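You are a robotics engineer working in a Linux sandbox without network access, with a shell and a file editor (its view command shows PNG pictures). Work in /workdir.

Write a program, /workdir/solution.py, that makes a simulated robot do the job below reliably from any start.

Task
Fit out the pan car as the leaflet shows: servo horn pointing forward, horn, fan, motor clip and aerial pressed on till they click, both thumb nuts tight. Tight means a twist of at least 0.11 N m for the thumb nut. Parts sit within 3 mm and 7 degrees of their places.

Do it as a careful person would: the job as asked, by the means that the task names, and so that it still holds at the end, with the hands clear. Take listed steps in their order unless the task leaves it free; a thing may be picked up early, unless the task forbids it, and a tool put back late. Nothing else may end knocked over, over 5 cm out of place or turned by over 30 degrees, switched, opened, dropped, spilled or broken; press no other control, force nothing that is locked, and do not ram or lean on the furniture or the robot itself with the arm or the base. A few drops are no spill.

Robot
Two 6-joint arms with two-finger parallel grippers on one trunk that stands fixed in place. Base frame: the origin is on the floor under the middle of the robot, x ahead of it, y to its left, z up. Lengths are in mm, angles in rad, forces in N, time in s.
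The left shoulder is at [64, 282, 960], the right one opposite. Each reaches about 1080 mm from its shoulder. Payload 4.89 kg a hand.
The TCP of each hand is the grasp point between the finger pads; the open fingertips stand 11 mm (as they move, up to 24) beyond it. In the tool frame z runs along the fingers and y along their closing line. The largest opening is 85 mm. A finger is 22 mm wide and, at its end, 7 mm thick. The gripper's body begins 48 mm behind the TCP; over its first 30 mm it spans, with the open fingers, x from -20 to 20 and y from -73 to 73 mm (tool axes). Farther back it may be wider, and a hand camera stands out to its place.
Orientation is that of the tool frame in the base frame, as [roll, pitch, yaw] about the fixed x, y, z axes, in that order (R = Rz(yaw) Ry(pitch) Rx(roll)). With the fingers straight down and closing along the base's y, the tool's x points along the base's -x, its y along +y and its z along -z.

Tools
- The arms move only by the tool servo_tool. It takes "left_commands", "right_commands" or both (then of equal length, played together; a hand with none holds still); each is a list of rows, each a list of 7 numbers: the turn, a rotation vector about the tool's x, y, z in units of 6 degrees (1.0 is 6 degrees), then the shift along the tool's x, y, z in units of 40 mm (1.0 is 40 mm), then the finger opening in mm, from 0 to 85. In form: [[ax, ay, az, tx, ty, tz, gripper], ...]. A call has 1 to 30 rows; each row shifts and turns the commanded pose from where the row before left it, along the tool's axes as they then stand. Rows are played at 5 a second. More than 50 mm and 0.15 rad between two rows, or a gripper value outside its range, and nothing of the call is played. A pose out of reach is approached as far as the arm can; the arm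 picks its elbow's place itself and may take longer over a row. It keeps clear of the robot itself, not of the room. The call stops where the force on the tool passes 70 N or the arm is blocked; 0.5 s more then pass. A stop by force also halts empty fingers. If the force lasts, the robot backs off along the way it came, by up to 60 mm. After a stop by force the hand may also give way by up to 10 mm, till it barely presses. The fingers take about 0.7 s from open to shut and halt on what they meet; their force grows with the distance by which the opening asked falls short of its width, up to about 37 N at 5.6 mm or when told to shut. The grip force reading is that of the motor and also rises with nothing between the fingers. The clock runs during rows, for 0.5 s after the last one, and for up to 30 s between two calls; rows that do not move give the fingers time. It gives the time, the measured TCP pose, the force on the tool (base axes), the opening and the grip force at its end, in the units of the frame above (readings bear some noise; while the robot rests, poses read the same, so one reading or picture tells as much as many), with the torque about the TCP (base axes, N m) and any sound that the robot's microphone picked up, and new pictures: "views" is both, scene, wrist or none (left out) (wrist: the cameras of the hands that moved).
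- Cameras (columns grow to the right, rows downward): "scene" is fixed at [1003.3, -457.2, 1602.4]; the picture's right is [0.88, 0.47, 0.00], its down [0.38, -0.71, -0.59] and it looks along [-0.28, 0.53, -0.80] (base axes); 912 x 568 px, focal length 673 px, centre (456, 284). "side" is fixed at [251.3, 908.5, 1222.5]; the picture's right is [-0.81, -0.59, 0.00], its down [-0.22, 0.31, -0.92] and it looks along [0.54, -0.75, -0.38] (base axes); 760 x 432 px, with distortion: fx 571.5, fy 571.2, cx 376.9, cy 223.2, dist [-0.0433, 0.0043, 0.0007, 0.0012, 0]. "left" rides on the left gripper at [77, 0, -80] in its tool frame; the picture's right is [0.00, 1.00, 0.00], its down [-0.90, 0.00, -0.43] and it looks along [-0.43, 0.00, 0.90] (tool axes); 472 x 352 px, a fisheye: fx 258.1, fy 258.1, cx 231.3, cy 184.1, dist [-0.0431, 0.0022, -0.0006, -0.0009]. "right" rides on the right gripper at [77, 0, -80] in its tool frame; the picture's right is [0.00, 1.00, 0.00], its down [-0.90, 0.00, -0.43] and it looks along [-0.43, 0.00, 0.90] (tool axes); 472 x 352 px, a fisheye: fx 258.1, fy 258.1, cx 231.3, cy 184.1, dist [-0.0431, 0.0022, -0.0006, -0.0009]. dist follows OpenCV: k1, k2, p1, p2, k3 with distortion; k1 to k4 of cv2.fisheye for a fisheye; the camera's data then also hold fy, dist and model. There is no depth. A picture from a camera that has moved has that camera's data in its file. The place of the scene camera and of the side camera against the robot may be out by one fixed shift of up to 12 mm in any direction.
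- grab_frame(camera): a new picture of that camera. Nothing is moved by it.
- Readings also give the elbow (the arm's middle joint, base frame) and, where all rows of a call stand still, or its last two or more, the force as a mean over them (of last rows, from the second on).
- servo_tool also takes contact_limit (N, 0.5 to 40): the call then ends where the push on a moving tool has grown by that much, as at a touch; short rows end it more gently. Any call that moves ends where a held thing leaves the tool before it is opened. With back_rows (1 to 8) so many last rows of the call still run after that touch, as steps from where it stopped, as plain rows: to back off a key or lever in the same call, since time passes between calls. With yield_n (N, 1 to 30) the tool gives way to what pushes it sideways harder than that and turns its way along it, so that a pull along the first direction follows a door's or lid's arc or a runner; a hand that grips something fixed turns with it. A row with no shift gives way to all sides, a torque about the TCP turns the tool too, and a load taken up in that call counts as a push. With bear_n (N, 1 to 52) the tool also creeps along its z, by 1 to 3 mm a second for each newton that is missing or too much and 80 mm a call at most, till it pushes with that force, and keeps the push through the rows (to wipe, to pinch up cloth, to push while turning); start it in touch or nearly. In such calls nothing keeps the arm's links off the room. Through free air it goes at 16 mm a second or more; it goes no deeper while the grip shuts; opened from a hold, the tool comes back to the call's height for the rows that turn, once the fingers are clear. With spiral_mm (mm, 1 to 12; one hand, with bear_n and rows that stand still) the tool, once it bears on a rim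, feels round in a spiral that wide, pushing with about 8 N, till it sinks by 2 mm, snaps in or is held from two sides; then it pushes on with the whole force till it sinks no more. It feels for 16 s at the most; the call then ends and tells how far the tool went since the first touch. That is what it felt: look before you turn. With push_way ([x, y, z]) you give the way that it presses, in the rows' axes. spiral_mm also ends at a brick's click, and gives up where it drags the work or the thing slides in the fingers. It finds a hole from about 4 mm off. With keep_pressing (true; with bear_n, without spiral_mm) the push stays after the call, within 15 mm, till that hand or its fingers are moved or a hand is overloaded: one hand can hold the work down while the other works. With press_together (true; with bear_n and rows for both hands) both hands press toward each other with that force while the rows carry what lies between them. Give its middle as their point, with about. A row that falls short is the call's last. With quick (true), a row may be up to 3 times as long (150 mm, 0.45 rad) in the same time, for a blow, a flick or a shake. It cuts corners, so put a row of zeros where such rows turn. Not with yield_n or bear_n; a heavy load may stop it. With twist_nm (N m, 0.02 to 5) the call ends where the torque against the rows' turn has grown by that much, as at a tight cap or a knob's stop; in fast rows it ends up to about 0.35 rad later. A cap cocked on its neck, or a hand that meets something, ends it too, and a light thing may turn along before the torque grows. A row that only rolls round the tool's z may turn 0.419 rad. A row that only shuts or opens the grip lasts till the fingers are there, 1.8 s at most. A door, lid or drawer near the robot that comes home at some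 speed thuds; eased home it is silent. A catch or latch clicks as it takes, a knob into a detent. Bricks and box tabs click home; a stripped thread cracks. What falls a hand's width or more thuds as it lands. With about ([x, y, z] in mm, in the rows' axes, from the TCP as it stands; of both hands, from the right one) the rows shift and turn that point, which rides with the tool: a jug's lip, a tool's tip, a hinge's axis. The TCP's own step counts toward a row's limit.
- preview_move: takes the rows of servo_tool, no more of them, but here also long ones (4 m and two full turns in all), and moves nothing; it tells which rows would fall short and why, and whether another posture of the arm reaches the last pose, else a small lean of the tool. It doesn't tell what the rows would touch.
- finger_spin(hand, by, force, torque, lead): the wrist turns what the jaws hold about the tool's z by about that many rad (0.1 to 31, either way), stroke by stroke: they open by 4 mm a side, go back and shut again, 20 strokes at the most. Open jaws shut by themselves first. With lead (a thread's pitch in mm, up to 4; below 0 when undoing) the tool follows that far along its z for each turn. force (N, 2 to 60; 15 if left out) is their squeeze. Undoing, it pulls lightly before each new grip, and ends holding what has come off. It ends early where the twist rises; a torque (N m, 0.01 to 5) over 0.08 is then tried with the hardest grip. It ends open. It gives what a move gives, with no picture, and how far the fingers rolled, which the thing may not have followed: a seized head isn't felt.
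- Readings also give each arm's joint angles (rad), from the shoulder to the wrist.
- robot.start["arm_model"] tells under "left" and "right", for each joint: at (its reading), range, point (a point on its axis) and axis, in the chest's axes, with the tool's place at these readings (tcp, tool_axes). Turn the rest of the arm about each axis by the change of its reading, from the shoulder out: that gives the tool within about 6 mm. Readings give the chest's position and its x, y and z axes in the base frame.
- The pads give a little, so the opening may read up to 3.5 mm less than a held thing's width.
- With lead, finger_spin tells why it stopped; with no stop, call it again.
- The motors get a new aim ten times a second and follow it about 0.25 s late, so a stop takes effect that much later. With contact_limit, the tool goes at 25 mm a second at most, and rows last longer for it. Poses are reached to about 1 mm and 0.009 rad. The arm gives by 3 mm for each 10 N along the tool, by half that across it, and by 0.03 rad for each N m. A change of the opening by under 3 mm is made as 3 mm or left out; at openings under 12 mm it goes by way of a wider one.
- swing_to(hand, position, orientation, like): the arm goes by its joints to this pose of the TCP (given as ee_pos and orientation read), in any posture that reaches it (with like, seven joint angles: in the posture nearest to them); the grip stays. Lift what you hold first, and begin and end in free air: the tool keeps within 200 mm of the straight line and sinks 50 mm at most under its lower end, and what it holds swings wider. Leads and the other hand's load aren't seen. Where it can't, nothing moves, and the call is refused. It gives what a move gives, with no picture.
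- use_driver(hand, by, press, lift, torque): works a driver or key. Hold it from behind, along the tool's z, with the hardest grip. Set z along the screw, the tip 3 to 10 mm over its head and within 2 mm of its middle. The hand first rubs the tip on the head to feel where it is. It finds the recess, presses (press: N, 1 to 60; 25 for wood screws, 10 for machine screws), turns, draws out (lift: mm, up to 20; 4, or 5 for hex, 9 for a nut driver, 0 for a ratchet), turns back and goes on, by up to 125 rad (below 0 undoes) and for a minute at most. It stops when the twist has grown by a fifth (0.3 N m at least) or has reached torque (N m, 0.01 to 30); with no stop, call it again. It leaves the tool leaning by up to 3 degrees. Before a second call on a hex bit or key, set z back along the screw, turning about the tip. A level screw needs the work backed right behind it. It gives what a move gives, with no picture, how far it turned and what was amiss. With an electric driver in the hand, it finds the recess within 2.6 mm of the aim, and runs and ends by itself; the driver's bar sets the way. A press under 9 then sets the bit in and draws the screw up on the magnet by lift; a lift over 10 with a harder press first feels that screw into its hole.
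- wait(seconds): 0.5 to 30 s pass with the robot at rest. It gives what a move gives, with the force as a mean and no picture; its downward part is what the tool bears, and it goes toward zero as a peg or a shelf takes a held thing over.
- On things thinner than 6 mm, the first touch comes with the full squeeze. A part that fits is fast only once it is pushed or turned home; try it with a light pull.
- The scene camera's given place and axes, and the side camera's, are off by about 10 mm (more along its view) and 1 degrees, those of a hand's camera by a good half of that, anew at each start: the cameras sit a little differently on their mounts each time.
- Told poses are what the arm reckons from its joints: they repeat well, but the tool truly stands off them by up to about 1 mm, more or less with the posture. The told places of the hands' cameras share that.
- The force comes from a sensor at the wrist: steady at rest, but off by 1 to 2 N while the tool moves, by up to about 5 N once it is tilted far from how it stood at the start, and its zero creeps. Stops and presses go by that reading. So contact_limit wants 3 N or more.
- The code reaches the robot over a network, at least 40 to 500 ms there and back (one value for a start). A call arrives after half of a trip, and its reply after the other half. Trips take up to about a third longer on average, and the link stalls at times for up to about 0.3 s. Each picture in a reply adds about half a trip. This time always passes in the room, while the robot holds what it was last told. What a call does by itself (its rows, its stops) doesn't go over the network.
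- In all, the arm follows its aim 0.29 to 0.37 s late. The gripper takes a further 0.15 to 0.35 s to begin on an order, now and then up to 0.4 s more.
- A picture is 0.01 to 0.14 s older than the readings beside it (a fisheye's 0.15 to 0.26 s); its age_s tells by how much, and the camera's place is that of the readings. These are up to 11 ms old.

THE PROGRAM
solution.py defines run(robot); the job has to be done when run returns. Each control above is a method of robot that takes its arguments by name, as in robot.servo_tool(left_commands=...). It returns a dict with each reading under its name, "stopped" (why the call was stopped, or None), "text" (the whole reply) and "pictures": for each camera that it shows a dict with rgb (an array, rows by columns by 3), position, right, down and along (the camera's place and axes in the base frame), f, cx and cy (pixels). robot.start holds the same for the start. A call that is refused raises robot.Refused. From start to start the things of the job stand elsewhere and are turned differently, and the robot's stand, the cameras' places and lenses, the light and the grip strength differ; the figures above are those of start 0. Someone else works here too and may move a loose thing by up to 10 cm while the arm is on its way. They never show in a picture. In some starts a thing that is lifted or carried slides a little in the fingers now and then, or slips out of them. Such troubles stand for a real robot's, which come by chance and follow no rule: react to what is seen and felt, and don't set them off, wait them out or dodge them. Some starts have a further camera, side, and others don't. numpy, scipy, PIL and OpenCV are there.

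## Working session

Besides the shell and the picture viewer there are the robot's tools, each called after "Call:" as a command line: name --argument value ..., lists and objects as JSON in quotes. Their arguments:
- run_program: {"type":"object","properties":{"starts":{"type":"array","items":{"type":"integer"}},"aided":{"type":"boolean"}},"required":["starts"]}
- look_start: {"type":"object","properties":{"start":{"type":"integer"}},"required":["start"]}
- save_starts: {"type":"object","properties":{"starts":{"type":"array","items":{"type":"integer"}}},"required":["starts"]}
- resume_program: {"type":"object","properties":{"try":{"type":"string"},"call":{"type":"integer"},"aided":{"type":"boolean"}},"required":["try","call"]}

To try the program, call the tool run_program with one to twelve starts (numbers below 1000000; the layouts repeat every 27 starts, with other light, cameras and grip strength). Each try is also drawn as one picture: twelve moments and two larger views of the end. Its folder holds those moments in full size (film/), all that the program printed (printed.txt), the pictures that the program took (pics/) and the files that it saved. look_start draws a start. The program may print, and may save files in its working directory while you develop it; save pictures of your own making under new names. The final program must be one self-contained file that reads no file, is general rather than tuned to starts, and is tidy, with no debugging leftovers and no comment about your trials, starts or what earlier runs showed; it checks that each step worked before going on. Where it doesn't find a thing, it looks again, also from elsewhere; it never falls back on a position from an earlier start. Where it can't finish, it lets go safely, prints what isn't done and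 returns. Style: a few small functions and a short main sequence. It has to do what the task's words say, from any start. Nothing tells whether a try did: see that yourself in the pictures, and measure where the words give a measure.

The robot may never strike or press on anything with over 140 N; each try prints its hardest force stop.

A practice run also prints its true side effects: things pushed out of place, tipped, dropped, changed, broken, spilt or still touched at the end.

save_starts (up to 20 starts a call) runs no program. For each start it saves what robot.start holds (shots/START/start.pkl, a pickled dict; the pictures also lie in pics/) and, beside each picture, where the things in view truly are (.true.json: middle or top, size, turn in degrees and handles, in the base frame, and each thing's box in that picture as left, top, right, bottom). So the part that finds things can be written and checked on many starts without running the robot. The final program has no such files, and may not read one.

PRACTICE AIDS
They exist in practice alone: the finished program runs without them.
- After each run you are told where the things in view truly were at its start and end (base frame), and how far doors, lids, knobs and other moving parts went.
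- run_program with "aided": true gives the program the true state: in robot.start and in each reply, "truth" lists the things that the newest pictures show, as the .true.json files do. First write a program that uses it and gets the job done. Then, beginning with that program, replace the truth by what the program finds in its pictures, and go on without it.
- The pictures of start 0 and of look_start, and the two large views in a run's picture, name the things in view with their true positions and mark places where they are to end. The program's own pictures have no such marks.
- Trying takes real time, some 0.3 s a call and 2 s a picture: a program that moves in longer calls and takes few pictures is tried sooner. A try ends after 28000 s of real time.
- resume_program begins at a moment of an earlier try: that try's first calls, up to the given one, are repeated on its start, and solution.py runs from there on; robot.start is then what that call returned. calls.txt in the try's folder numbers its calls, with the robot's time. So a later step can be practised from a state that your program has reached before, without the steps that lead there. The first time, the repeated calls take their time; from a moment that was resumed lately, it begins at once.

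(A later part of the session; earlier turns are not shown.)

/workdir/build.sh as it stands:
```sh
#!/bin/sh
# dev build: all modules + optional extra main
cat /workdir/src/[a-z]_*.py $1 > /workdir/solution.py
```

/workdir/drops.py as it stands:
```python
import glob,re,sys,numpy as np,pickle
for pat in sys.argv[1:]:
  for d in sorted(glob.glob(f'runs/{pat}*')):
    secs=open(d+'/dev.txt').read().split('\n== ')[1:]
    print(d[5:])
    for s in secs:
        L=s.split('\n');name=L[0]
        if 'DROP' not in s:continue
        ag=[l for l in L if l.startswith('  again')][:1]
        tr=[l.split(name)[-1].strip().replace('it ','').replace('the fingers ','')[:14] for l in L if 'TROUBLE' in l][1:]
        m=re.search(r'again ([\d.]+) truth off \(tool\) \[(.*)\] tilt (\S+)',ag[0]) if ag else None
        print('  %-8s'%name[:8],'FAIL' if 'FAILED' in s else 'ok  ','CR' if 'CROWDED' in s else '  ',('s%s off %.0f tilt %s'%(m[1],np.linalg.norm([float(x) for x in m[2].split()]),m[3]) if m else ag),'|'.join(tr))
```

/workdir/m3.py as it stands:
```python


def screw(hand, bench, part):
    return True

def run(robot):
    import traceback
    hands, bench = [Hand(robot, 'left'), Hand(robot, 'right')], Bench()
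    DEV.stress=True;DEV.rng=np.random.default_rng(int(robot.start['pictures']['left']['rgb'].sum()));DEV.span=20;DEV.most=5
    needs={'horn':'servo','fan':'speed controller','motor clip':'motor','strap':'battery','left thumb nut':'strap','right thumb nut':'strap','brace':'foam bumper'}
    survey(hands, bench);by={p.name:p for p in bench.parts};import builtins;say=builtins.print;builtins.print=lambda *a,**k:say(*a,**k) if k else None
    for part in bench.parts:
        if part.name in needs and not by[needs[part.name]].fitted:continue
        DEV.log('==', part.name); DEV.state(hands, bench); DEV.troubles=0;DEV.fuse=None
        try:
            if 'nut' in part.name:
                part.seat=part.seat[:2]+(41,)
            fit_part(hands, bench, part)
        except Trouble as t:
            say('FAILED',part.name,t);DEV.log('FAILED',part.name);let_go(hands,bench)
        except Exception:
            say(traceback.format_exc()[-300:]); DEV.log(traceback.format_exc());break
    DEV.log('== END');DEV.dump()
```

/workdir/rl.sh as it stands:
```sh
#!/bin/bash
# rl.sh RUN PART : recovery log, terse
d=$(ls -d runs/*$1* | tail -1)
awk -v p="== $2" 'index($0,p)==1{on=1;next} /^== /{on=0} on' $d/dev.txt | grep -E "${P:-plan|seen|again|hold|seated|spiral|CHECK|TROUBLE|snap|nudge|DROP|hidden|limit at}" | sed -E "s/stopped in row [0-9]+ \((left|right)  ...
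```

View /workdir/v/a.png

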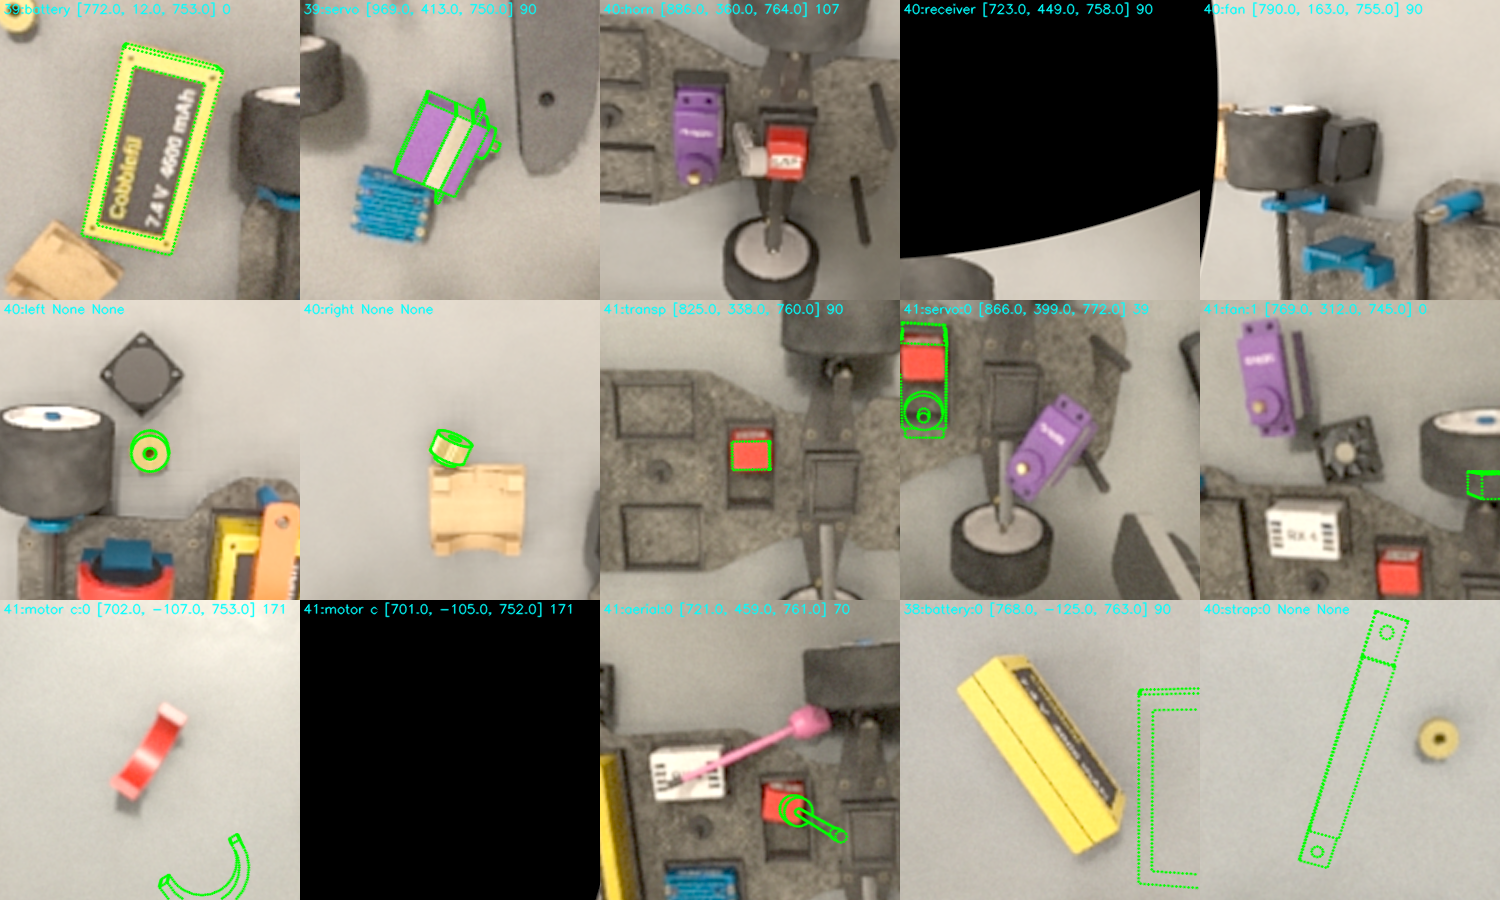

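```bash
cd /workdir; grep -n -E "limit at|blocked" runs/029_start41/dev.txt | cut -c1-220; grep -E "^ car |^==" runs/029_start41/dev.txt | cut -c1-70 | tr '\n' ';'; echo; ./rl.sh 029_start41 servo | head -32;  ./rl.sh 029_start40 strap | head -24
```

```text
1032:    #528 t1909.9 l 13  at [695.5 501.1 819. ] err [-0.5 -5.3 20. ] F [-1.4 -3.1  3.3] w 3.1 STOP stops so far: 1, the hardest at 97 N | stopped in row 13 (left hand): the force on the tool passed its limit at 97 N (
 car 0.36 [845.16 266.42 740.    -0.01   0.01  89.98];== transponder;== servo;== speed controller;== receiver;== fan; car 0.46 [844.04 266.53 739.6    0.22   0.01  89.72]; car 0.47 [844.87 266.19 739.6    0.21   0.02  89.83];== motor;== motor clip; car 0.46 [844.99 266.46 739.54   0.01   0.01  89.82]; car 0.39 [845.99 266.1  740.    -0.     0.    90.04]; car 0.4 [845.86 267.11 740.     0.     0.    89.87]; car 0.39 [845.85 266.55 740.     0.     0.01  89.93];== battery;== strap;== left thumb nut;== right thumb nut;== foam bumper;== brace;== aerial; car 0.5 [772.09 406.26 740.     0.01  -0.    93.44]; car 0.5 [772.35 406.01 740.     0.01  -0.    93.29]; car 0.5 [773.19 406.43 740.     0.02  -0.01  93.52]; car 0.5 [772.32 405.86 740.     0.03  -0.01  93.44]; car 0.5 [772.3  405.52 740.     0.03  -0.    93.49];== END;
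 plan 1.2 left tilts 10.0 10.0 grasp [0 -15.2 40.15] to [834.8 338.4 748.31]
 seen 0.4 [0.0 -0.3 0 0 0 -0.19] tr [0.6 -0.4 0.4] tilt 0/0
 hold 0.2 tr [0.2 -0.5 -0.5] tilt 0/0
 DROP 12 21
 TROUBLE it slipped from the fingers
 CHECK 0.1 [-1.2 -3.0 0.0 0.0 -0.7 -6.76] 0.0 
 again 0.5 tr [-2.4 2.5 -0.2] tilt 39/26
 plan CROWDED 2.3 left tilts 27.0 10.0 grasp [0 -21.4 42.99] to [727 280 740.]
 seen 0.5 [-1.2 -3.9 -1.9 -5.2 2.3 0.26] tr [2.8 3.2 -3.4] tilt 39/24
 TROUBLE the fingers met something
 again 0.5 tr [-4.8 5.4 10.6] tilt 42/16
 plan CROWDED 1.2 left tilts 12.6 10.0 grasp [0 1.9 35.17] to [727 280 740.]
 seen 0.4 [-1.3 2.9 -3.2 8.4 1.5 0.17] tr [-0.2 3.2 8.6] tilt 42/23
 plan CROWDED 1.3 left tilts 16.7 10.0 grasp [0 2.6 39.11] to [727 280 740.]
 seen 0.3 [0.1 0.8 -0.1 2.4 1.1 -0.75] tr [1 3.6 8.5] tilt 42/26
 TROUBLE the fingers did not shut on it
 again 0.4 tr [-2.7 3.8 5.5] tilt 36/33
 plan CROWDED 1.5 left tilts 16.1 20.0 grasp [0 6.2 41.23] to [727 280 740.]
 seen 0.3 [-2.6 -4.3 -0.5 -12.9 3.1 -2.06] tr [1.8 1.8 5.5] tilt 36/23
 plan CROWDED 1.4 left tilts 17.1 10.0 grasp [0 3.1 42.06] to [727 280 740.]
 seen 0.3 [-0.0 5.8 4.0 10.5 0.9 0.25] tr [2.8 1.7 9.6] tilt 36/32
 plan CROWDED 1.4 left tilts 24.7 10.0 grasp [0 1.9 35.17] to [727 280 740.]
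 seen 0.3 [3.6 -22.8 15.8 -15.2 82.7 158.95] tr [-1.9 2 14.4] tilt 36/26
 plan CROWDED 1.3 left tilts 16.6 10.0 grasp [0 1.9 35.17] to [727 280 740.]
 seen 0.4 [-0.8 -9.0 0.7 -5.3 2.6 -1.67] tr [-2.6 4.1 9.6] tilt 36/20
 plan CROWDED 1.3 left tilts 10.7 10.0 grasp [0 3.1 42.06] to [727 280 740.]
 seen 0.4 [2.6 -0.1 1.7 -1.3 -4.0 1.64] tr [-1.6 3.5 11.2] tilt 36/20
 hold 0.1 tr [-3.3 4.2 11.4] tilt 29/20
 plan 1.1 left tilts 0.0 0.0 grasp [0 -12 47.34] to [834.9 337.9 748.53]
 seen 0.5 [5.5 -2.6 0 0 0 3.92] tr [-0.3 0.5 0.5] tilt 0/0
 hold 0.3 tr [-0.4 0.7 0.5] tilt 0/0
 hold 0.3 tr [0.1 0 0 ] tilt 0/0
 plan 1.1 left tilts 10.0 10.0 grasp [0 -39.8 27.62] to [872.4 221.9 775.45]
 seen 0.7 [-0.1 1.7 0 0 0 0.1 ] tr [0.9 0 -0.2] tilt 0/0
 hold 0.4 tr [0.7 0.1 -0.1] tilt 0/0
 DROP 3 18
 TROUBLE it slipped from the fingers
 again 0.4 
 plan 1.1 left tilts 10.0 10.0 grasp [0 -39.8 27.62] to [872.4 221.9 775.45]
 seen 0.6 [-0.2 -3.5 0 0 0 -0.02] 
 hold 0.3 tr [4.9 0.6 -0.9] tilt 180/0
 hold 0.3 tr [5 -0.5 0.2] tilt 180/0
 seated [0 0 4.91]
 #348 t1252.1 l 8 {'bear_n': 8, 'spiral_mm': 3} at [831.7 222 807.5] err [0.4 -3.3 -0.2] F [1.6 -0.7 6.7] w 16.1 the lef
 spiral [0.4 -3.3 4.71]
 TROUBLE it does not go in
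 again 0.6 tr [3 0.3 0.3] tilt 180/0
 plan 1.1 left tilts 10.0 10.0 grasp [0 -39.8 27.62] to [871.7 222.0 775.49]
 seen 0.5 [-0.8 -1.3 0 0 0 -0.17] tr [4.2 0.3 -0.7] tilt 180/0
 hold 0.3 tr [5.6 0.1 -1 ] tilt 180/0
 hold 0.3 tr [5.7 0.6 -0.3] tilt 180/0
 seated [0 0 4.28]
 #368 t1319.1 l 8 {'bear_n': 8, 'spiral_mm': 3} at [828.8 224.3 807.7] err [-3.1 -0.9 0.1] F [0.1 -3.4 8.6] w 16.1 the l
 spiral [-3.1 -0.8 4.38]
 TROUBLE it does not go in
 again 0.6 
```

```bash
cd /workdir; sed -n 1008,1034p runs/029_start41/dev.txt | sed -E 's/ +/ /g' | cut -c1-170; tail -12 runs/029_start40/dev.txt | cut -c1-100 | head -3;  ./rl.sh 029_start40 receiver | head -14
```

```text
 plan aerial 0.15 left tilts 0.0 0.23 grasp [-0. -0. 40.38] to [840.37 288.38 752.13]
 #515 t1863.6 l 13 at [696. 505.7 854.9] err [ 0.6 -0. -0.5] F [-0.2 -0.8 -0.3] w 85.1 
 find aerial [0.64 0.64] [1. 1.] [695.76 506.29 740. -0. 0. -0.94]
 seen 0.64 [ 0.33 0.59 -0. -0. -0. 0.31] truth off (tool) [-0.2 -0.3 0.5] tilt 0/0
 #516 t1867.3 l 3 at [696. 505.7 855. ] err [ 0.4 -0. -0.2] F [-0.4 -0.6 -0.5] w 14.0 
 #517 t1869.2 l 5 at [696. 506.4 800. ] err [ 0.2 0.1 -0.4] F [-0.9 -0.6 -0.5] w 14.0 
 #518 t1871.0 l 2 {'contact_limit': 8} at [696.1 506.3 780.4] err [0.3 0. 0. ] F [-1. -0.6 -0.1] w 14.0 
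 #519 t1872.9 l 3 at [696.2 506.4 781.6] err [0.4 0.1 1.2] F [-1. -0.2 2.8] w 3.1 
 #520 t1874.2 l 2 at [696.2 506.4 781.6] err [0.4 0.1 1.2] F [-0.8 -0.1 2.5] w 3.1 
 hold 0.36 [0.13 0. 0. ] [ 0. 0. -0.01] truth off (tool) [-0.3 -0.3 0.5] tilt 0/0
 #521 t1876.0 l 3 at [696.3 506.3 825.4] err [ 0.4 -0. -0.5] F [-0.5 -1. -1.9] w 3.1 
 #522 t1879.9 l 15 at [841. 288.5 821.5] err [ 0.3 0.3 -0.5] F [-0.3 -0.4 -0.4] w 3.1 
 wide 0.5 [-0.27 -0.03 1.06] [0.03 1.28 0. ]
 hold 0.45 [ 0.06 -0. 0.14] [0. 0.14 0. ] truth off (tool) [-0.4 0.7 1.3] tilt 0/0
 car 0.31 [-0.41 -0.21 0.47 0.01 0.16 0.08]
 DROP aerial 1 3
 #523 t1884.3 l 11 at [840.9 288.4 812.2] err [-0. 0.4 -0.3] F [-0.3 -0.3 -0.4] w 3.1 
 #524 t1885.6 l 2 {'contact_limit': 5} at [840.8 288.4 811.9] err [-0.1 0.4 27.4] F [-0.1 -1. 0.6] w 3.1 STOP stopped in row 1 (left hand): touch; the commanded pose now 
 seated [ 0. 0. 18.36]
 #525 t1903.1 l 8 {'bear_n': 8, 'spiral_mm': 3} at [842.4 287.6 811.4] err [ 1.5 -0.4 -0.5] F [-2.1 4.8 6.3] w 3.1 the left tool went since the first touch: [1.4, -0.9, -
 #526 t1904.2 l 1 at [842.3 287.8 811.7] err [-0.1 0.2 0.3] F [-0.5 3.3 0.1] w 3.1 
 spiral [ 1.5 -0.36 17.86]
 TROUBLE aerial it does not go in
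 #527 t1905.8 l 3 at [842. 286. 850.4] err [-0.4 -1.6 0.4] F [-0.4 -0.5 -1.3] w 3.1 
 #528 t1909.9 l 13 at [695.5 501.1 819. ] err [-0.5 -5.3 20. ] F [-1.4 -3.1 3.3] w 3.1 STOP stops so far: 1, the hardest at 97 N | stopped in row 13 (left hand): the forc
 #529 t1911.5 l 3 at [695.7 500.5 865.5] err [ 0.2 -0.6 1.5] F [-1.2 -0.9 -1.1] w 3.1 stops so far: 1, the hardest at 97 N
 #530 t1913.6 l 6 at [695.5 505.4 901.1] err [-0.3 -0.9 1.1] F [-0.2 -0.5 -0.4] w 85.1 stops so far: 1, the hardest at 97 N
    #613 t2192.2 l 3  at [873.3 285.9 813.3] err [-0.6 -0.6 -0.4] F [-0.7 -0.2  0.1] w 3.2  
    #614 t2194.1 l 2 {'contact_limit': 5} at [873.8 285.9 796.6] err [-0.1 -0.6 10.9] F [-0.5 -0.1  
  seated [0.   0.   1.92]
 plan 0.2 left tilts 0.0 0.0 grasp [0 0 31.15] to [840.6 290.2 749.56]
 seen 0.7 [0.7 -0.5 0 0 0 -0.02] tr [0.9 0.4 -0.1] tilt 0/0
 hold 0.6 tr [1.2 0.4 -0.1] tilt 0/0
 DROP 7 18
 TROUBLE it slipped from the fingers
 again 0.6 tr [-0.2 -0.4 -0.1] tilt 180/179
 plan 7.5 left tilts 45.0 45.0 grasp [10.0 0 -10.59] to [729.8 452.9 757.8 ]
 seen 0.3 [-2.2 -0.4 0 0 0 1.59] tr [1.3 0.1 -1.5] tilt 180/179
 hold 0.2 tr [1.3 -0.1 -1.4] tilt 180/179
 plan 3.0 left tilts 50.0 40.0 grasp [11.6 0 24.91] to [723 449 740.]
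 seen 0.4 [-6 -32.3 -19.6 124.5 -124.5 5.74] tr [18 33.1 -31.1] tilt 90/90
 plan 8.5 left tilts 40.0 50.0 grasp [0 -13.1 29.85] to [723 449 740.]
 seen 0.4 [-30.5 -6 -22.6 -124.4 124.4 -6.07] tr [0.1 -0.1 -0.2] tilt 90/90
 plan 3.0 left tilts 50.0 40.0 grasp [11.6 0 24.91] to [723 449 740.]
```

```bash
cd /workdir && cat build.sh && wc -l src/*.py
```

```text
#!/bin/sh
# dev build: all modules + optional extra main
cat /workdir/src/[a-z]_*.py $1 > /workdir/solution.py
  161 src/a_geometry.py
  294 src/b_models.py
  108 src/c_view.py
  162 src/d_find.py
  168 src/e_hand.py
   86 src/f_bench.py
  153 src/g_plan.py
  376 src/h_work.py
   19 src/i_main.py
   61 src/z_dev.py
 1588 total
```

```bash
cd /workdir && cat src/a_geometry.py src/b_models.py
```

```text
"""Fits out the pan car, step by step as its leaflet shows.

Every thing is described by a few solids. The hand cameras find the things by colour and then
measure them by fitting the solids' edges to the pictures. Lengths are in mm, angles in degrees,
poses are 4 x 4 matrices.
"""
import itertools
from contextlib import suppress
from dataclasses import dataclass, field
from functools import lru_cache
from operator import itemgetter

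import cv2
import numpy as np
from scipy.spatial.transform import Rotation

TABLE = 740.0
DECK = 8.8
first = itemgetter(0)


class Trouble(Exception):
    """A step did not go as it should."""


# ---------------------------------------------------------------- poses and solids

def frame(place, axes):
    T = np.eye(4)
    T[:3, :3], T[:3, 3] = axes, place
    return T


def shift(x=0.0, y=0.0, z=0.0):
    return frame((x, y, z), np.eye(3))


def turn(x=0.0, y=0.0, z=0.0):
    return frame(0, Rotation.from_rotvec(np.radians([x, y, z])).as_matrix())


def spin_of(T):
    return np.degrees(Rotation.from_matrix(T[:3, :3]).as_rotvec())


def inverse(T):
    return frame(-T[:3, 3] @ T[:3, :3], T[:3, :3].T)


def apply(T, points):
    return np.asarray(points) @ T[:3, :3].T + T[:3, 3]


def unit(v):
    return v / (np.linalg.norm(v, axis=-1, keepdims=True) + 1e-12)


def heading(T):
    return np.degrees(np.arctan2(T[1, 0] - T[0, 1], T[0, 0] + T[1, 1]))


def gap(A, B):
    """Distance and angle between two poses."""
    return np.linalg.norm(A[:3, 3] - B[:3, 3]), np.linalg.norm(spin_of(inverse(A) @ B))


def prism(outline, low, high, colour='grey', along='z'):
    """A solid as its two end rings; the outline gives the two other coordinates in their order."""
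    outline = np.asarray(outline, float)
    return np.array([np.insert(outline, 'xyz'.index(along), end, axis=1) for end in (low, high)]), colour


def circle(r, a=0.0, b=0.0, sides=24):
    t = np.arange(sides) * 2 * np.pi / sides
    return np.c_[a + r * np.cos(t), b + r * np.sin(t)]


def oblong(half_a, half_b, a=0.0, b=0.0):
    return np.array([(1, 1), (-1, 1), (-1, -1), (1, -1)]) * (half_a, half_b) + (a, b)


def mirrored(half):
    return list(half) + [(a, -b) for a, b in half[::-1]]


def mark(outline, z, colour='black'):
    """A label or hole on a level face."""
    return prism(outline, z, z, colour)


class Shape:
    """A union of solids: knows its edges and what it hides."""

    def __init__(self, solids, spacing=1.5):
        self.solids = solids
        self.corners = np.concatenate([rings.reshape(-1, 3) for rings, _ in solids])
        self.low, self.high = self.corners.min(0), self.corners.max(0)
        self.middle = (self.low + self.high) / 2
        planes, edges, count, self.colours = [], [], 0, []
        for rings, colour in solids:
            n = rings.shape[1]
            area = unit(np.cross(rings[0], np.roll(rings[0], -1, 0)).sum(0))
            sides = unit(np.cross(np.roll(rings[0], -1, 0) - rings[0], area))
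            rise = rings[1, 0] - rings[0, 0]
            up = unit(rise) if rise.any() else np.array([0, 0, 1.0])
            for i in range(n):
                a, b = count + i, count + (i + 1) % n
                edges.append((a + n, b + n, up, sides[i] if rise.any() else up, colour))
                if rise.any():
                    edges += [(a, b, -up, sides[i], colour), (a, a + n, sides[i - 1], sides[i], colour)]
            if rise.any():
                normals, on = np.r_[sides, [-up, up]], np.r_[rings[0], rings[:, 0]]
                planes.append(np.c_[normals, (normals * on).sum(1)])
                self.colours.append(colour)
            count += 2 * n
        self.planes = np.concatenate(planes).astype(np.float32)
        self.starts = np.cumsum([0] + [len(p) for p in planes[:-1]])
        if spacing:
            self.sample_edges(edges, spacing)

    def sample_edges(self, edges, spacing):
        a, b, n1, n2, colours = (np.array(column) for column in zip(*edges))
        counts = np.ceil(np.linalg.norm(self.corners[b] - self.corners[a], axis=1) / spacing).astype(int)
        share = np.concatenate([(np.arange(c) + 0.5) / c for c in counts])[:, None]
        a, b, n1, n2, colours = (np.repeat(v, counts, axis=0) for v in (a, b, n1, n2, colours))
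        points = self.corners[a] * (1 - share) + self.corners[b] * share
        cosine = (n1 * n2).sum(1)
        alike = colours[:, None] == np.array(self.colours)
        filled = sum((self.holds(points + 0.3 * (i * n1 + j * n2)) & alike).any(1).astype(int)
                     for i in (-1, 1) for j in (-1, 1))
        painted = (cosine > 0.9999) & (n1[:, 2] > 0.9999)
        keep = painted | np.where(cosine < 0.8, (filled != 2) & (filled != 4), ~self.holds(points + 0.3 * n1).any(1))
        self.ends, self.share = (a[keep], b[keep]), share[keep]
        self.points, self.tangents = points[keep], unit(self.corners[b] - self.corners[a])[keep]
        self.faces, self.sharp = (n1[keep], n2[keep]), (painted | (cosine < 0.8))[keep]

    def holds(self, points):
        outside = points.astype(np.float32) @ self.planes[:, :3].T - self.planes[:, 3]
        return np.maximum.reduceat(outside, self.starts, axis=1) < 0

    def hides(self, eye, points, margin=-0.25):
        """Whether the shape, grown by margin, lies between the eye and each point (in its own frame)."""
        room = self.planes[:, 3] + margin - self.planes[:, :3] @ eye.astype(np.float32)
        speed = (points - eye).astype(np.float32) @ self.planes[:, :3].T + np.float32(1e-7)
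        t = room / speed
        enter = np.maximum.reduceat(np.where(speed < 0, t, 0), self.starts, axis=1)
        leave = np.minimum.reduceat(np.where(speed > 0, t, 1), self.starts, axis=1)
        return (enter < leave).any(1)

    def outline_from(self, eye):
        """Indices of the edge points that show from the eye (in the shape's frame)."""
        one, two = ((normals * (eye - self.points)).sum(1) > 0 for normals in self.faces)
        shown = np.flatnonzero((one | two) & (self.sharp | (one != two)))
        return shown[~self.hides(eye, self.points[shown])]


def lying(shape, R):
    """The pose in which the shape, turned by R, lies on the table's plane, centred on the origin."""
    corners = apply(R, shape.corners)
    x, y, _ = (corners.min(0) + corners.max(0)) / 2
    return shift(-x, -y, -corners[:, 2].min()) @ R

# ---------------------------------------------------------------- the things of the job

def transponder():
    return [prism(oblong(8.9, 10.8), 0, 13.6, 'red'), mark(oblong(7.2, 3.7), 13.6, 'white')]


def servo():
    body = oblong(9.8, 19.8)
    return [prism(body, 0, 15.5, 'purple'), prism(body, 15.5, 24.5), prism(body, 24.5, 32.6, 'purple'),
            prism(oblong(8.9, 27), 25.2, 27, 'purple'), prism(circle(8.3, 0, -10), 32.6, 37.6, 'purple'),
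            prism(circle(2.3, 0, -10, 12), 37.6, 43, 'brass')]


def horn():
    return [prism(circle(7), 0, 9.2, 'white'), prism(mirrored([(4, 5.6), (24, 3.5)]), 0, 4.4, 'white'),
            mark(circle(2.8, sides=12), 9.2), prism(circle(2, 19.8, sides=8), 7.4, 9)]


def controller():
    return ([prism(oblong(18.6, 15.8), 0, 15, 'blue'), prism(oblong(17, 15), 15, 19.6, 'blue')]
            + [prism(circle(1.2, x, y, 8), 19.6, 23.4) for x, y in oblong(11.6, 11.6)])


def receiver():
    return [prism(oblong(17.8, 11.8), 0, 15.8, 'white')] + [
        mark(oblong(2.9, 1.1, x, y), 15.8) for x in (-13.5, 13.5) for y in (-6, -2, 2, 6)]


def fan():
    return ([prism(oblong(15, 15), 0, 10, 'black'), mark(circle(13), 10), mark(circle(4.5, sides=12), 10, 'white')]
            + [mark(circle(2.1, x, y, 8), 10) for x, y in oblong(11.6, 11.6)])


def motor():
    can = circle(17.6, 0, 17.7, 32)
    return [prism(can, 17, 25.5, 'black', 'y'), prism(can, -20, 17, 'grey', 'y'), prism(can, -25.5, -20, 'purple', 'y'),
            prism(circle(10.3, 0, 17.7), -38.4, -31.8, 'black', 'y')]


def clip():
    arc = circle(1)[1:12]
    inner, outer = (np.r_[[(r, 0)], r * arc + (0, 1.8), [(-r, 0)]] for r in (18.7, 23.3))
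    return [prism([inner[i], outer[i], outer[i + 1], inner[i + 1]], -6.8, 6.8, 'red', 'y') for i in range(12)]


def battery():
    return [prism(oblong(23.2, 47.7), 0, 25, 'yellow'), mark(oblong(16.8, 40.4), 25)]


def strap():
    return ([prism(oblong(7.9, 67.8), 0, 3.2, 'orange'), prism(oblong(7.9, 46.3), 3.2, 10, 'orange')]
            + [mark(circle(3.2, 0, y, 12), 3.2, 'carbon') for y in (-60, 60)])


def nut():
    return [prism(circle(9.2), 3, 13, 'brass'), prism(circle(5.6), 0.1, 3, 'brass'),
            prism(circle(3, sides=12), 0, 0.1, 'black'), mark(circle(3, sides=12), 13)]


def foam():
    outline = mirrored([(-12.9, 64.8), (-0.8, 65.7), (11.9, 57.3), (21.6, 38), (24.8, 14.5)])
    return [prism(outline, 0, 17.6, 'carbon')] + [mark(circle(3.7, 0, y, 12), 17.6, 'hole') for y in (-30, 30)]


def brace():
    return ([prism(mirrored([(8.9, 36), (6, 39.7), (-6, 39.7), (-8.9, 36)]), 0, 8.6, 'green')]
            + [mark(circle(r, 0, y, 12), 8.6) for r, y in ((3.6, -30), (4.5, -14), (4.5, 0), (4.5, 14), (3.6, 30))])


def aerial():
    return [prism(circle(7.5), 0, 13, 'pink'), prism(circle(1.8, sides=12), 13, 78, 'pink'),
            prism(circle(2.2, sides=12), 78, 85, 'black')]


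def pocket(x, y, half_x, half_y, floor, rim):
    return ([prism(oblong(0.1, half_y, x + s * half_x, y), floor, rim, 'black') for s in (-1, 1)]
            + [prism(oblong(half_x, 0.1, x, y + s * half_y), floor, rim, 'black') for s in (-1, 1)])


def chassis():
    """x is forward, y to the car's left, z up from the table."""
    plate = [(-166.5, 28.5), (-160.3, 39.7), (-149, 41.3), (-79.1, 42.4), (-69.7, 56.4), (-52.5, 67.9), (-29.3, 67.8),
             (-19.6, 58.2), (50, 57.5), (92, 35.9), (125.7, 35), (136.2, 44), (167.2, 43.8), (173.3, 30)]
    solids = [mark(mirrored(plate), DECK, 'carbon'), prism(oblong(13.5, 17, 113.4), DECK, 18.8, 'black'),
              prism(circle(7.1, 23.5, 4), DECK, 9.5, 'black'), prism(circle(2.3, 23.5, 4, 12), 9.5, 22.7, 'black'),
              prism(circle(25, -145.6, 27.8), -38.1, -32, 'cream', 'y'),
              prism(circle(2.9, -145.6, 27.8, 12), -62, 62, 'black', 'y'),
              prism(oblong(11.7, 1.5, -108.5, 28.6), DECK, 36, 'blue'),
              prism(oblong(11.7, 1.3, -108.5, -29.3), DECK, 21.7, 'blue')]
    solids += pocket(-40.5, 0, 26.3, 51, DECK, 17) + pocket(23.5, 37.5, 21, 15.1, DECK, 14)
    solids += pocket(23.5, -34.5, 22, 19.2, DECK, 14.8) + pocket(71.5, 9.9, 13.1, 23.2, DECK, 20.5)
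    solids += pocket(113.4, 0, 12, 14, 18.8, 23.7)
    for s in (-1, 1):
        solids += [prism(circle(4.7, -40.5, s * 60, 16), DECK, 34.2, 'blue'),
                   prism(circle(2.3, -40.5, s * 60, 12), 34.2, 46),
                   prism(circle(2.7, 155.5, s * 30, 12), DECK, 58, 'black'),
                   prism(circle(27.8, -145.6, 27.8, 32), s * 62, s * 96.2, 'black', 'y'),
                   prism(circle(27.8, 112.5, 27.8, 32), s * 72, s * 94, 'black', 'y'),
                   prism([(97, s * 18), (126, s * 18), (118.6, s * 65.3), (106, s * 65.3)], 13, 13.5, 'black'),
                   prism(oblong(2.6, 5.3, -108.5 + s * 20.7, 18.5), DECK, 26.7, 'blue'),
                   prism(oblong(2.6, 3.8, -108.5 + s * 20.7, -18.1), DECK, 26.7, 'blue')]
        solids += [mark(circle(2.6, x, s * y, 8), DECK, 'grey') for x, y in ((-160.6, 24.2), (-88.6, 34), (-74.6, 30.1))]
    return solids


def leaflet():
    return [prism(oblong(6, 215, 12 * i + 4), 0, 20 * i + 20) for i in range(13)]


def shell():
    return [prism(oblong(210, 98), 0, 72, 'red'), prism(oblong(130, 55), 72, 110, 'red')]


def wooden_rest():
    return [prism(oblong(26, 26), 0, 22, 'wood')]


def fingertip(opening):
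    """How far the fingertips stand beyond the TCP."""
    return np.sqrt(57.5 ** 2 - (opening / 2 - 5.5) ** 2) - 33


def gripper(opening):
    """The fingers and their links, in the tool frame."""
    def link(y, z, radius, to_y, to_z):
        ends = np.r_[circle(radius, y, z, 16), circle(radius, to_y, to_z, 16)]
        return cv2.convexHull(np.float32(ends))[:, 0]

    y, z = opening / 2, fingertip(opening)
    pad = [(10.8, z - 37.2), (10.8, z - 3), (8, z - 0.1), (-8, z - 0.1), (-10.8, z - 3), (-10.8, z - 37.2)]
    solids = []
    for s in (-1, 1):
        solids += [prism(pad, s * (y + 0.2), s * (y + 1.8), 'black', 'y'), prism(pad, s * (y + 1.8), s * (y + 7), 'grey', 'y'),
                   prism(link(s * (y + 8.5), z - 44.3, 6.2, s * 13.2, -77), -10.8, 10.8, 'black', 'x'),
                   prism(link(s * (y + 25.7), z - 51.4, 6, s * (45 + 0.42 * y), -84), -11.8, 11.8, 'black', 'x')]
    return solids


def lattice(boxes, spacing):
    """Points on the skin of boxes, each given by its x, y and z ranges and mirrored in y."""
    points = []
    for box in boxes:
        steps = [np.linspace(a, b, int(np.ceil((b - a) / spacing)) + 1) for a, b in box]
        grid = np.array(list(itertools.product(*steps)))
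        points += [grid[(grid[..., None] == box).any((1, 2))]]
    return np.concatenate(points + [p * (1, -1, 1) for p in points]).astype(np.float32)


@lru_cache(None)
def hand_points(least, most):
    """Points on the fingers, and on the rest of the hand, as it works between two openings."""
    y, wide, z = least / 2, min(most, 85) / 2, fingertip(least)
    fingers = [((-8, 8), (y, wide + 7), (z - 1, z)), ((-11, 11), (y, wide + 7), (z - 10, z - 3)),
               ((-11, 11), (wide + 10, wide + 11), (z - 22, z - 12))]
    bulk = [((-8, 8), (y + 4, wide + 7), (z - 38, z - 24)), ((-14, 14), (y, wide + 28), (z - 60, z - 41)),
            ((-18, 18), (8, 46 + 0.5 * wide), (-84, -48)), ((-42, 42), (8, 38), (-290, -80)),
            ((62, 100), (8, 44), (-110, -84)), ((-70, -44), (8, 24), (-135, -86))]
    return lattice(fingers, 4), lattice(bulk, 16)


@dataclass
class Grasp:
    """The tool's pose and the pinched point in a part's frame, the width between the pads, and how poor a hold that is."""
    pose: np.ndarray
    centre: tuple
    width: float
    cost: float


ALONG_X, ALONG_Y, ALONG_Z = turn(z=90), turn(), turn(x=90)
MAKESHIFT = 1.5


def pinch(closing, width, centre, deepest=13, cost=0.0, leans=range(-60, 61, 10)):
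    """The grasps that close on a part in one direction, with the centre inside the pads."""
    grasps = []
    for flip, lean, depth, aside in itertools.product((0, 180), leans, (1, 2.5, 4, 6, 9, 13), (-6, 0, 6)):
        if depth <= deepest and (lean or not aside):
            pose = shift(*centre) @ closing @ turn(z=flip) @ turn(y=180 + lean) @ shift(aside, 0, depth - fingertip(width))
            grasps.append(Grasp(pose, centre, width, cost + 1 / (1 + depth) + abs(aside) / 40))
    return grasps


def gape(width, skew):
    """The opening that takes in a bar lying at an angle to the pads."""
    return (width + 22 * np.sin(np.radians(abs(skew)))) / np.cos(np.radians(skew))


@dataclass(eq=False)
class Part:
    """A part: its seat on the car, how deep it goes in, how it can be held and how it is fastened.

    stances are the turns in which it can lie on the table, the usual one first; only a shaken part is
    expected in the others. blanks are the places where it was looked for in vain.
    """
    name: str
    shape: Shape
    seat: tuple
    entry: float
    symmetry: int
    grasps: list
    fastening: str = ''
    stances: tuple = ((0, 0),)
    fuss: float = 6.0
    soft: bool = False
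    rolls: float = 0.0
    pose: np.ndarray = None
    blanks: list = field(default_factory=list)
    shaken: bool = False
    fast: bool = False
    fitted: bool = False

    @property
    def proud(self):
        """How far above its seat it may come to rest before it is fastened."""
        return 6.3 if self.fastening == 'screw' else 3.0

    @property
    def loose(self):
        return bool(self.fastening) and not self.fast

    def middle(self):
        return apply(self.pose, self.shape.middle)

    def height(self, T):
        """How far it is above the table at T."""
        return apply(T, self.shape.corners)[:, 2].min() - TABLE

    def fall(self, T):
        self.pose, self.shaken = shift(z=-self.height(T)) @ T, True

    def squashed(self, width):
        """Its shape between fingers that are width apart."""
        centre, scale = self.grasps[0].centre, (width / self.grasps[0].width, 1, 1)
        return Shape([((rings - centre) * scale + centre, colour) for rings, colour in self.shape.solids], 2)

    def twins(self, T):
        """The poses in which the part looks as it does at T."""
        return np.array([T @ turn(z=360 * i / self.symmetry) for i in range(self.symmetry)])

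    def is_round(self, T):
        return self.symmetry > 4 and abs(T[2, 2]) > 0.9

    def credit(self, places):
        """How far a sighting at each place deserves to be believed."""
        return 0.75 ** sum(np.linalg.norm(places - blank, axis=-1) < 20 for blank in self.blanks)

    def rests(self, step, tumbled=False):
        """Its poses on the table, step degrees apart."""
        poses = []
        for stance in self.stances[:None if tumbled else 1]:
            rest = lying(self.shape, turn(*stance))
            poses += [turn(z=yaw) @ rest for yaw in np.arange(0, 360 / (self.symmetry if abs(rest[2, 2]) > 0.9 else 1), step)]
        return poses


def parts_list():
    """The parts in the leaflet's order."""
    def righting(closing, width, centre):
        return pinch(closing, width, centre, deepest=4, cost=MAKESHIFT, leans=range(-135, 181, 45))

    def block(z, x, y, height):
        return sum((pinch(closing, width, (0, 0, z)) + righting(closing, width, (0, 0, height / 2))
                    for closing, width in ((ALONG_X, x), (ALONG_Y, y))), [])

    def bar(z, width, reach):
        return sum((pinch(ALONG_X, width, (0, y, z), cost=0.6 * abs(y) / reach) for y in (-reach, 0, reach)), [])

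    def thumb_nut(side, y):
        grasps = pinch(ALONG_X, 18.4, (0, 0, 8), deepest=6) + righting(ALONG_X, 18.4, (0, 0, 8))
        return Part(f'{side} thumb nut', Shape(nut(), 1), (-40.5, y, 38), 8.6, 24, grasps, 'screw', box[:3], fuss=1e3)

    box = ((0, 0), (180, 0), (90, 0), (0, 90))
    return [
        Part('transponder', Shape(transponder()), (113.4, 0, 20.5), 4, 2, block(9, 17.8, 21.6, 13.6), '', box),
        Part('servo', Shape(servo()), (71.5, 9.9, DECK), 12, 1, bar(24, 19.6, 12) + righting(ALONG_Y, 54, (0, 0, 26)), '',
             ((0, 0), (0, 90), (0, -90))),
        Part('horn', Shape(horn(), 1), (71.5, 0, 47.4), 6, 1, pinch(ALONG_Y, 14, (0, 0, 6)), 'poke', rolls=8),
        Part('speed controller', Shape(controller()), (23.5, -34.5, DECK), 6.5, 2, block(11.5, 37.8, 31.6, 18), '', box),
        Part('receiver', Shape(receiver()), (23.5, 37.5, DECK), 5.5, 2, block(11, 35.6, 23.6, 15.8), '', box),
        Part('fan', Shape(fan()), (23.5, -34.5, 29), 4, 4, pinch(ALONG_X, 30, (0, 0, 6)) + righting(ALONG_X, 30, (0, 0, 5)), 'press', box[:3]),
        Part('motor', Shape(motor()), (-108.5, 0, 10.8), 26, 1, bar(16, 35.4, 12) + pinch(ALONG_Y, 64, (0, -6.5, 16), cost=MAKESHIFT)),
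        Part('motor clip', Shape(clip()), (-108.5, 18.5, 27), 10, 2,
             pinch(ALONG_Y, 13.6, (0, 0, 23), deepest=2.5) + pinch(ALONG_Z, 7.8, (0, 0, 21.2), deepest=4, cost=MAKESHIFT + 1)
             + pinch(ALONG_X, 46.6, (0, -3, 6.4), cost=MAKESHIFT, leans=range(-120, 121, 30)), 'press', ((0, 0), (90, 0)), shaken=True),
        Part('battery', Shape(battery(), 2), (-40.5, 0, DECK), 8.5, 2, bar(17, 46.6, 25)),
        Part('strap', Shape(strap(), 2), (-40.5, 0, 35), 12, 2, bar(6, 15.8, 36)),
        thumb_nut('left', 60),
        thumb_nut('right', -60),
        Part('foam bumper', Shape(foam(), 2), (155.5, 0, DECK), 50, 1, pinch(ALONG_X, 37.7, (6, 0, 11)), soft=True),
        Part('brace', Shape(brace()), (155.5, 0, 26.6), 32, 2, bar(5.5, 17.8, 26)),
        Part('aerial', Shape(aerial()), (23.5, 4, 12), 11, 24, pinch(ALONG_X, 3.6, (0, 0, 22), deepest=6) + righting(ALONG_X, 15, (0, 0, 7)),
             'press', ((0, 0), (94, 0)))]
```

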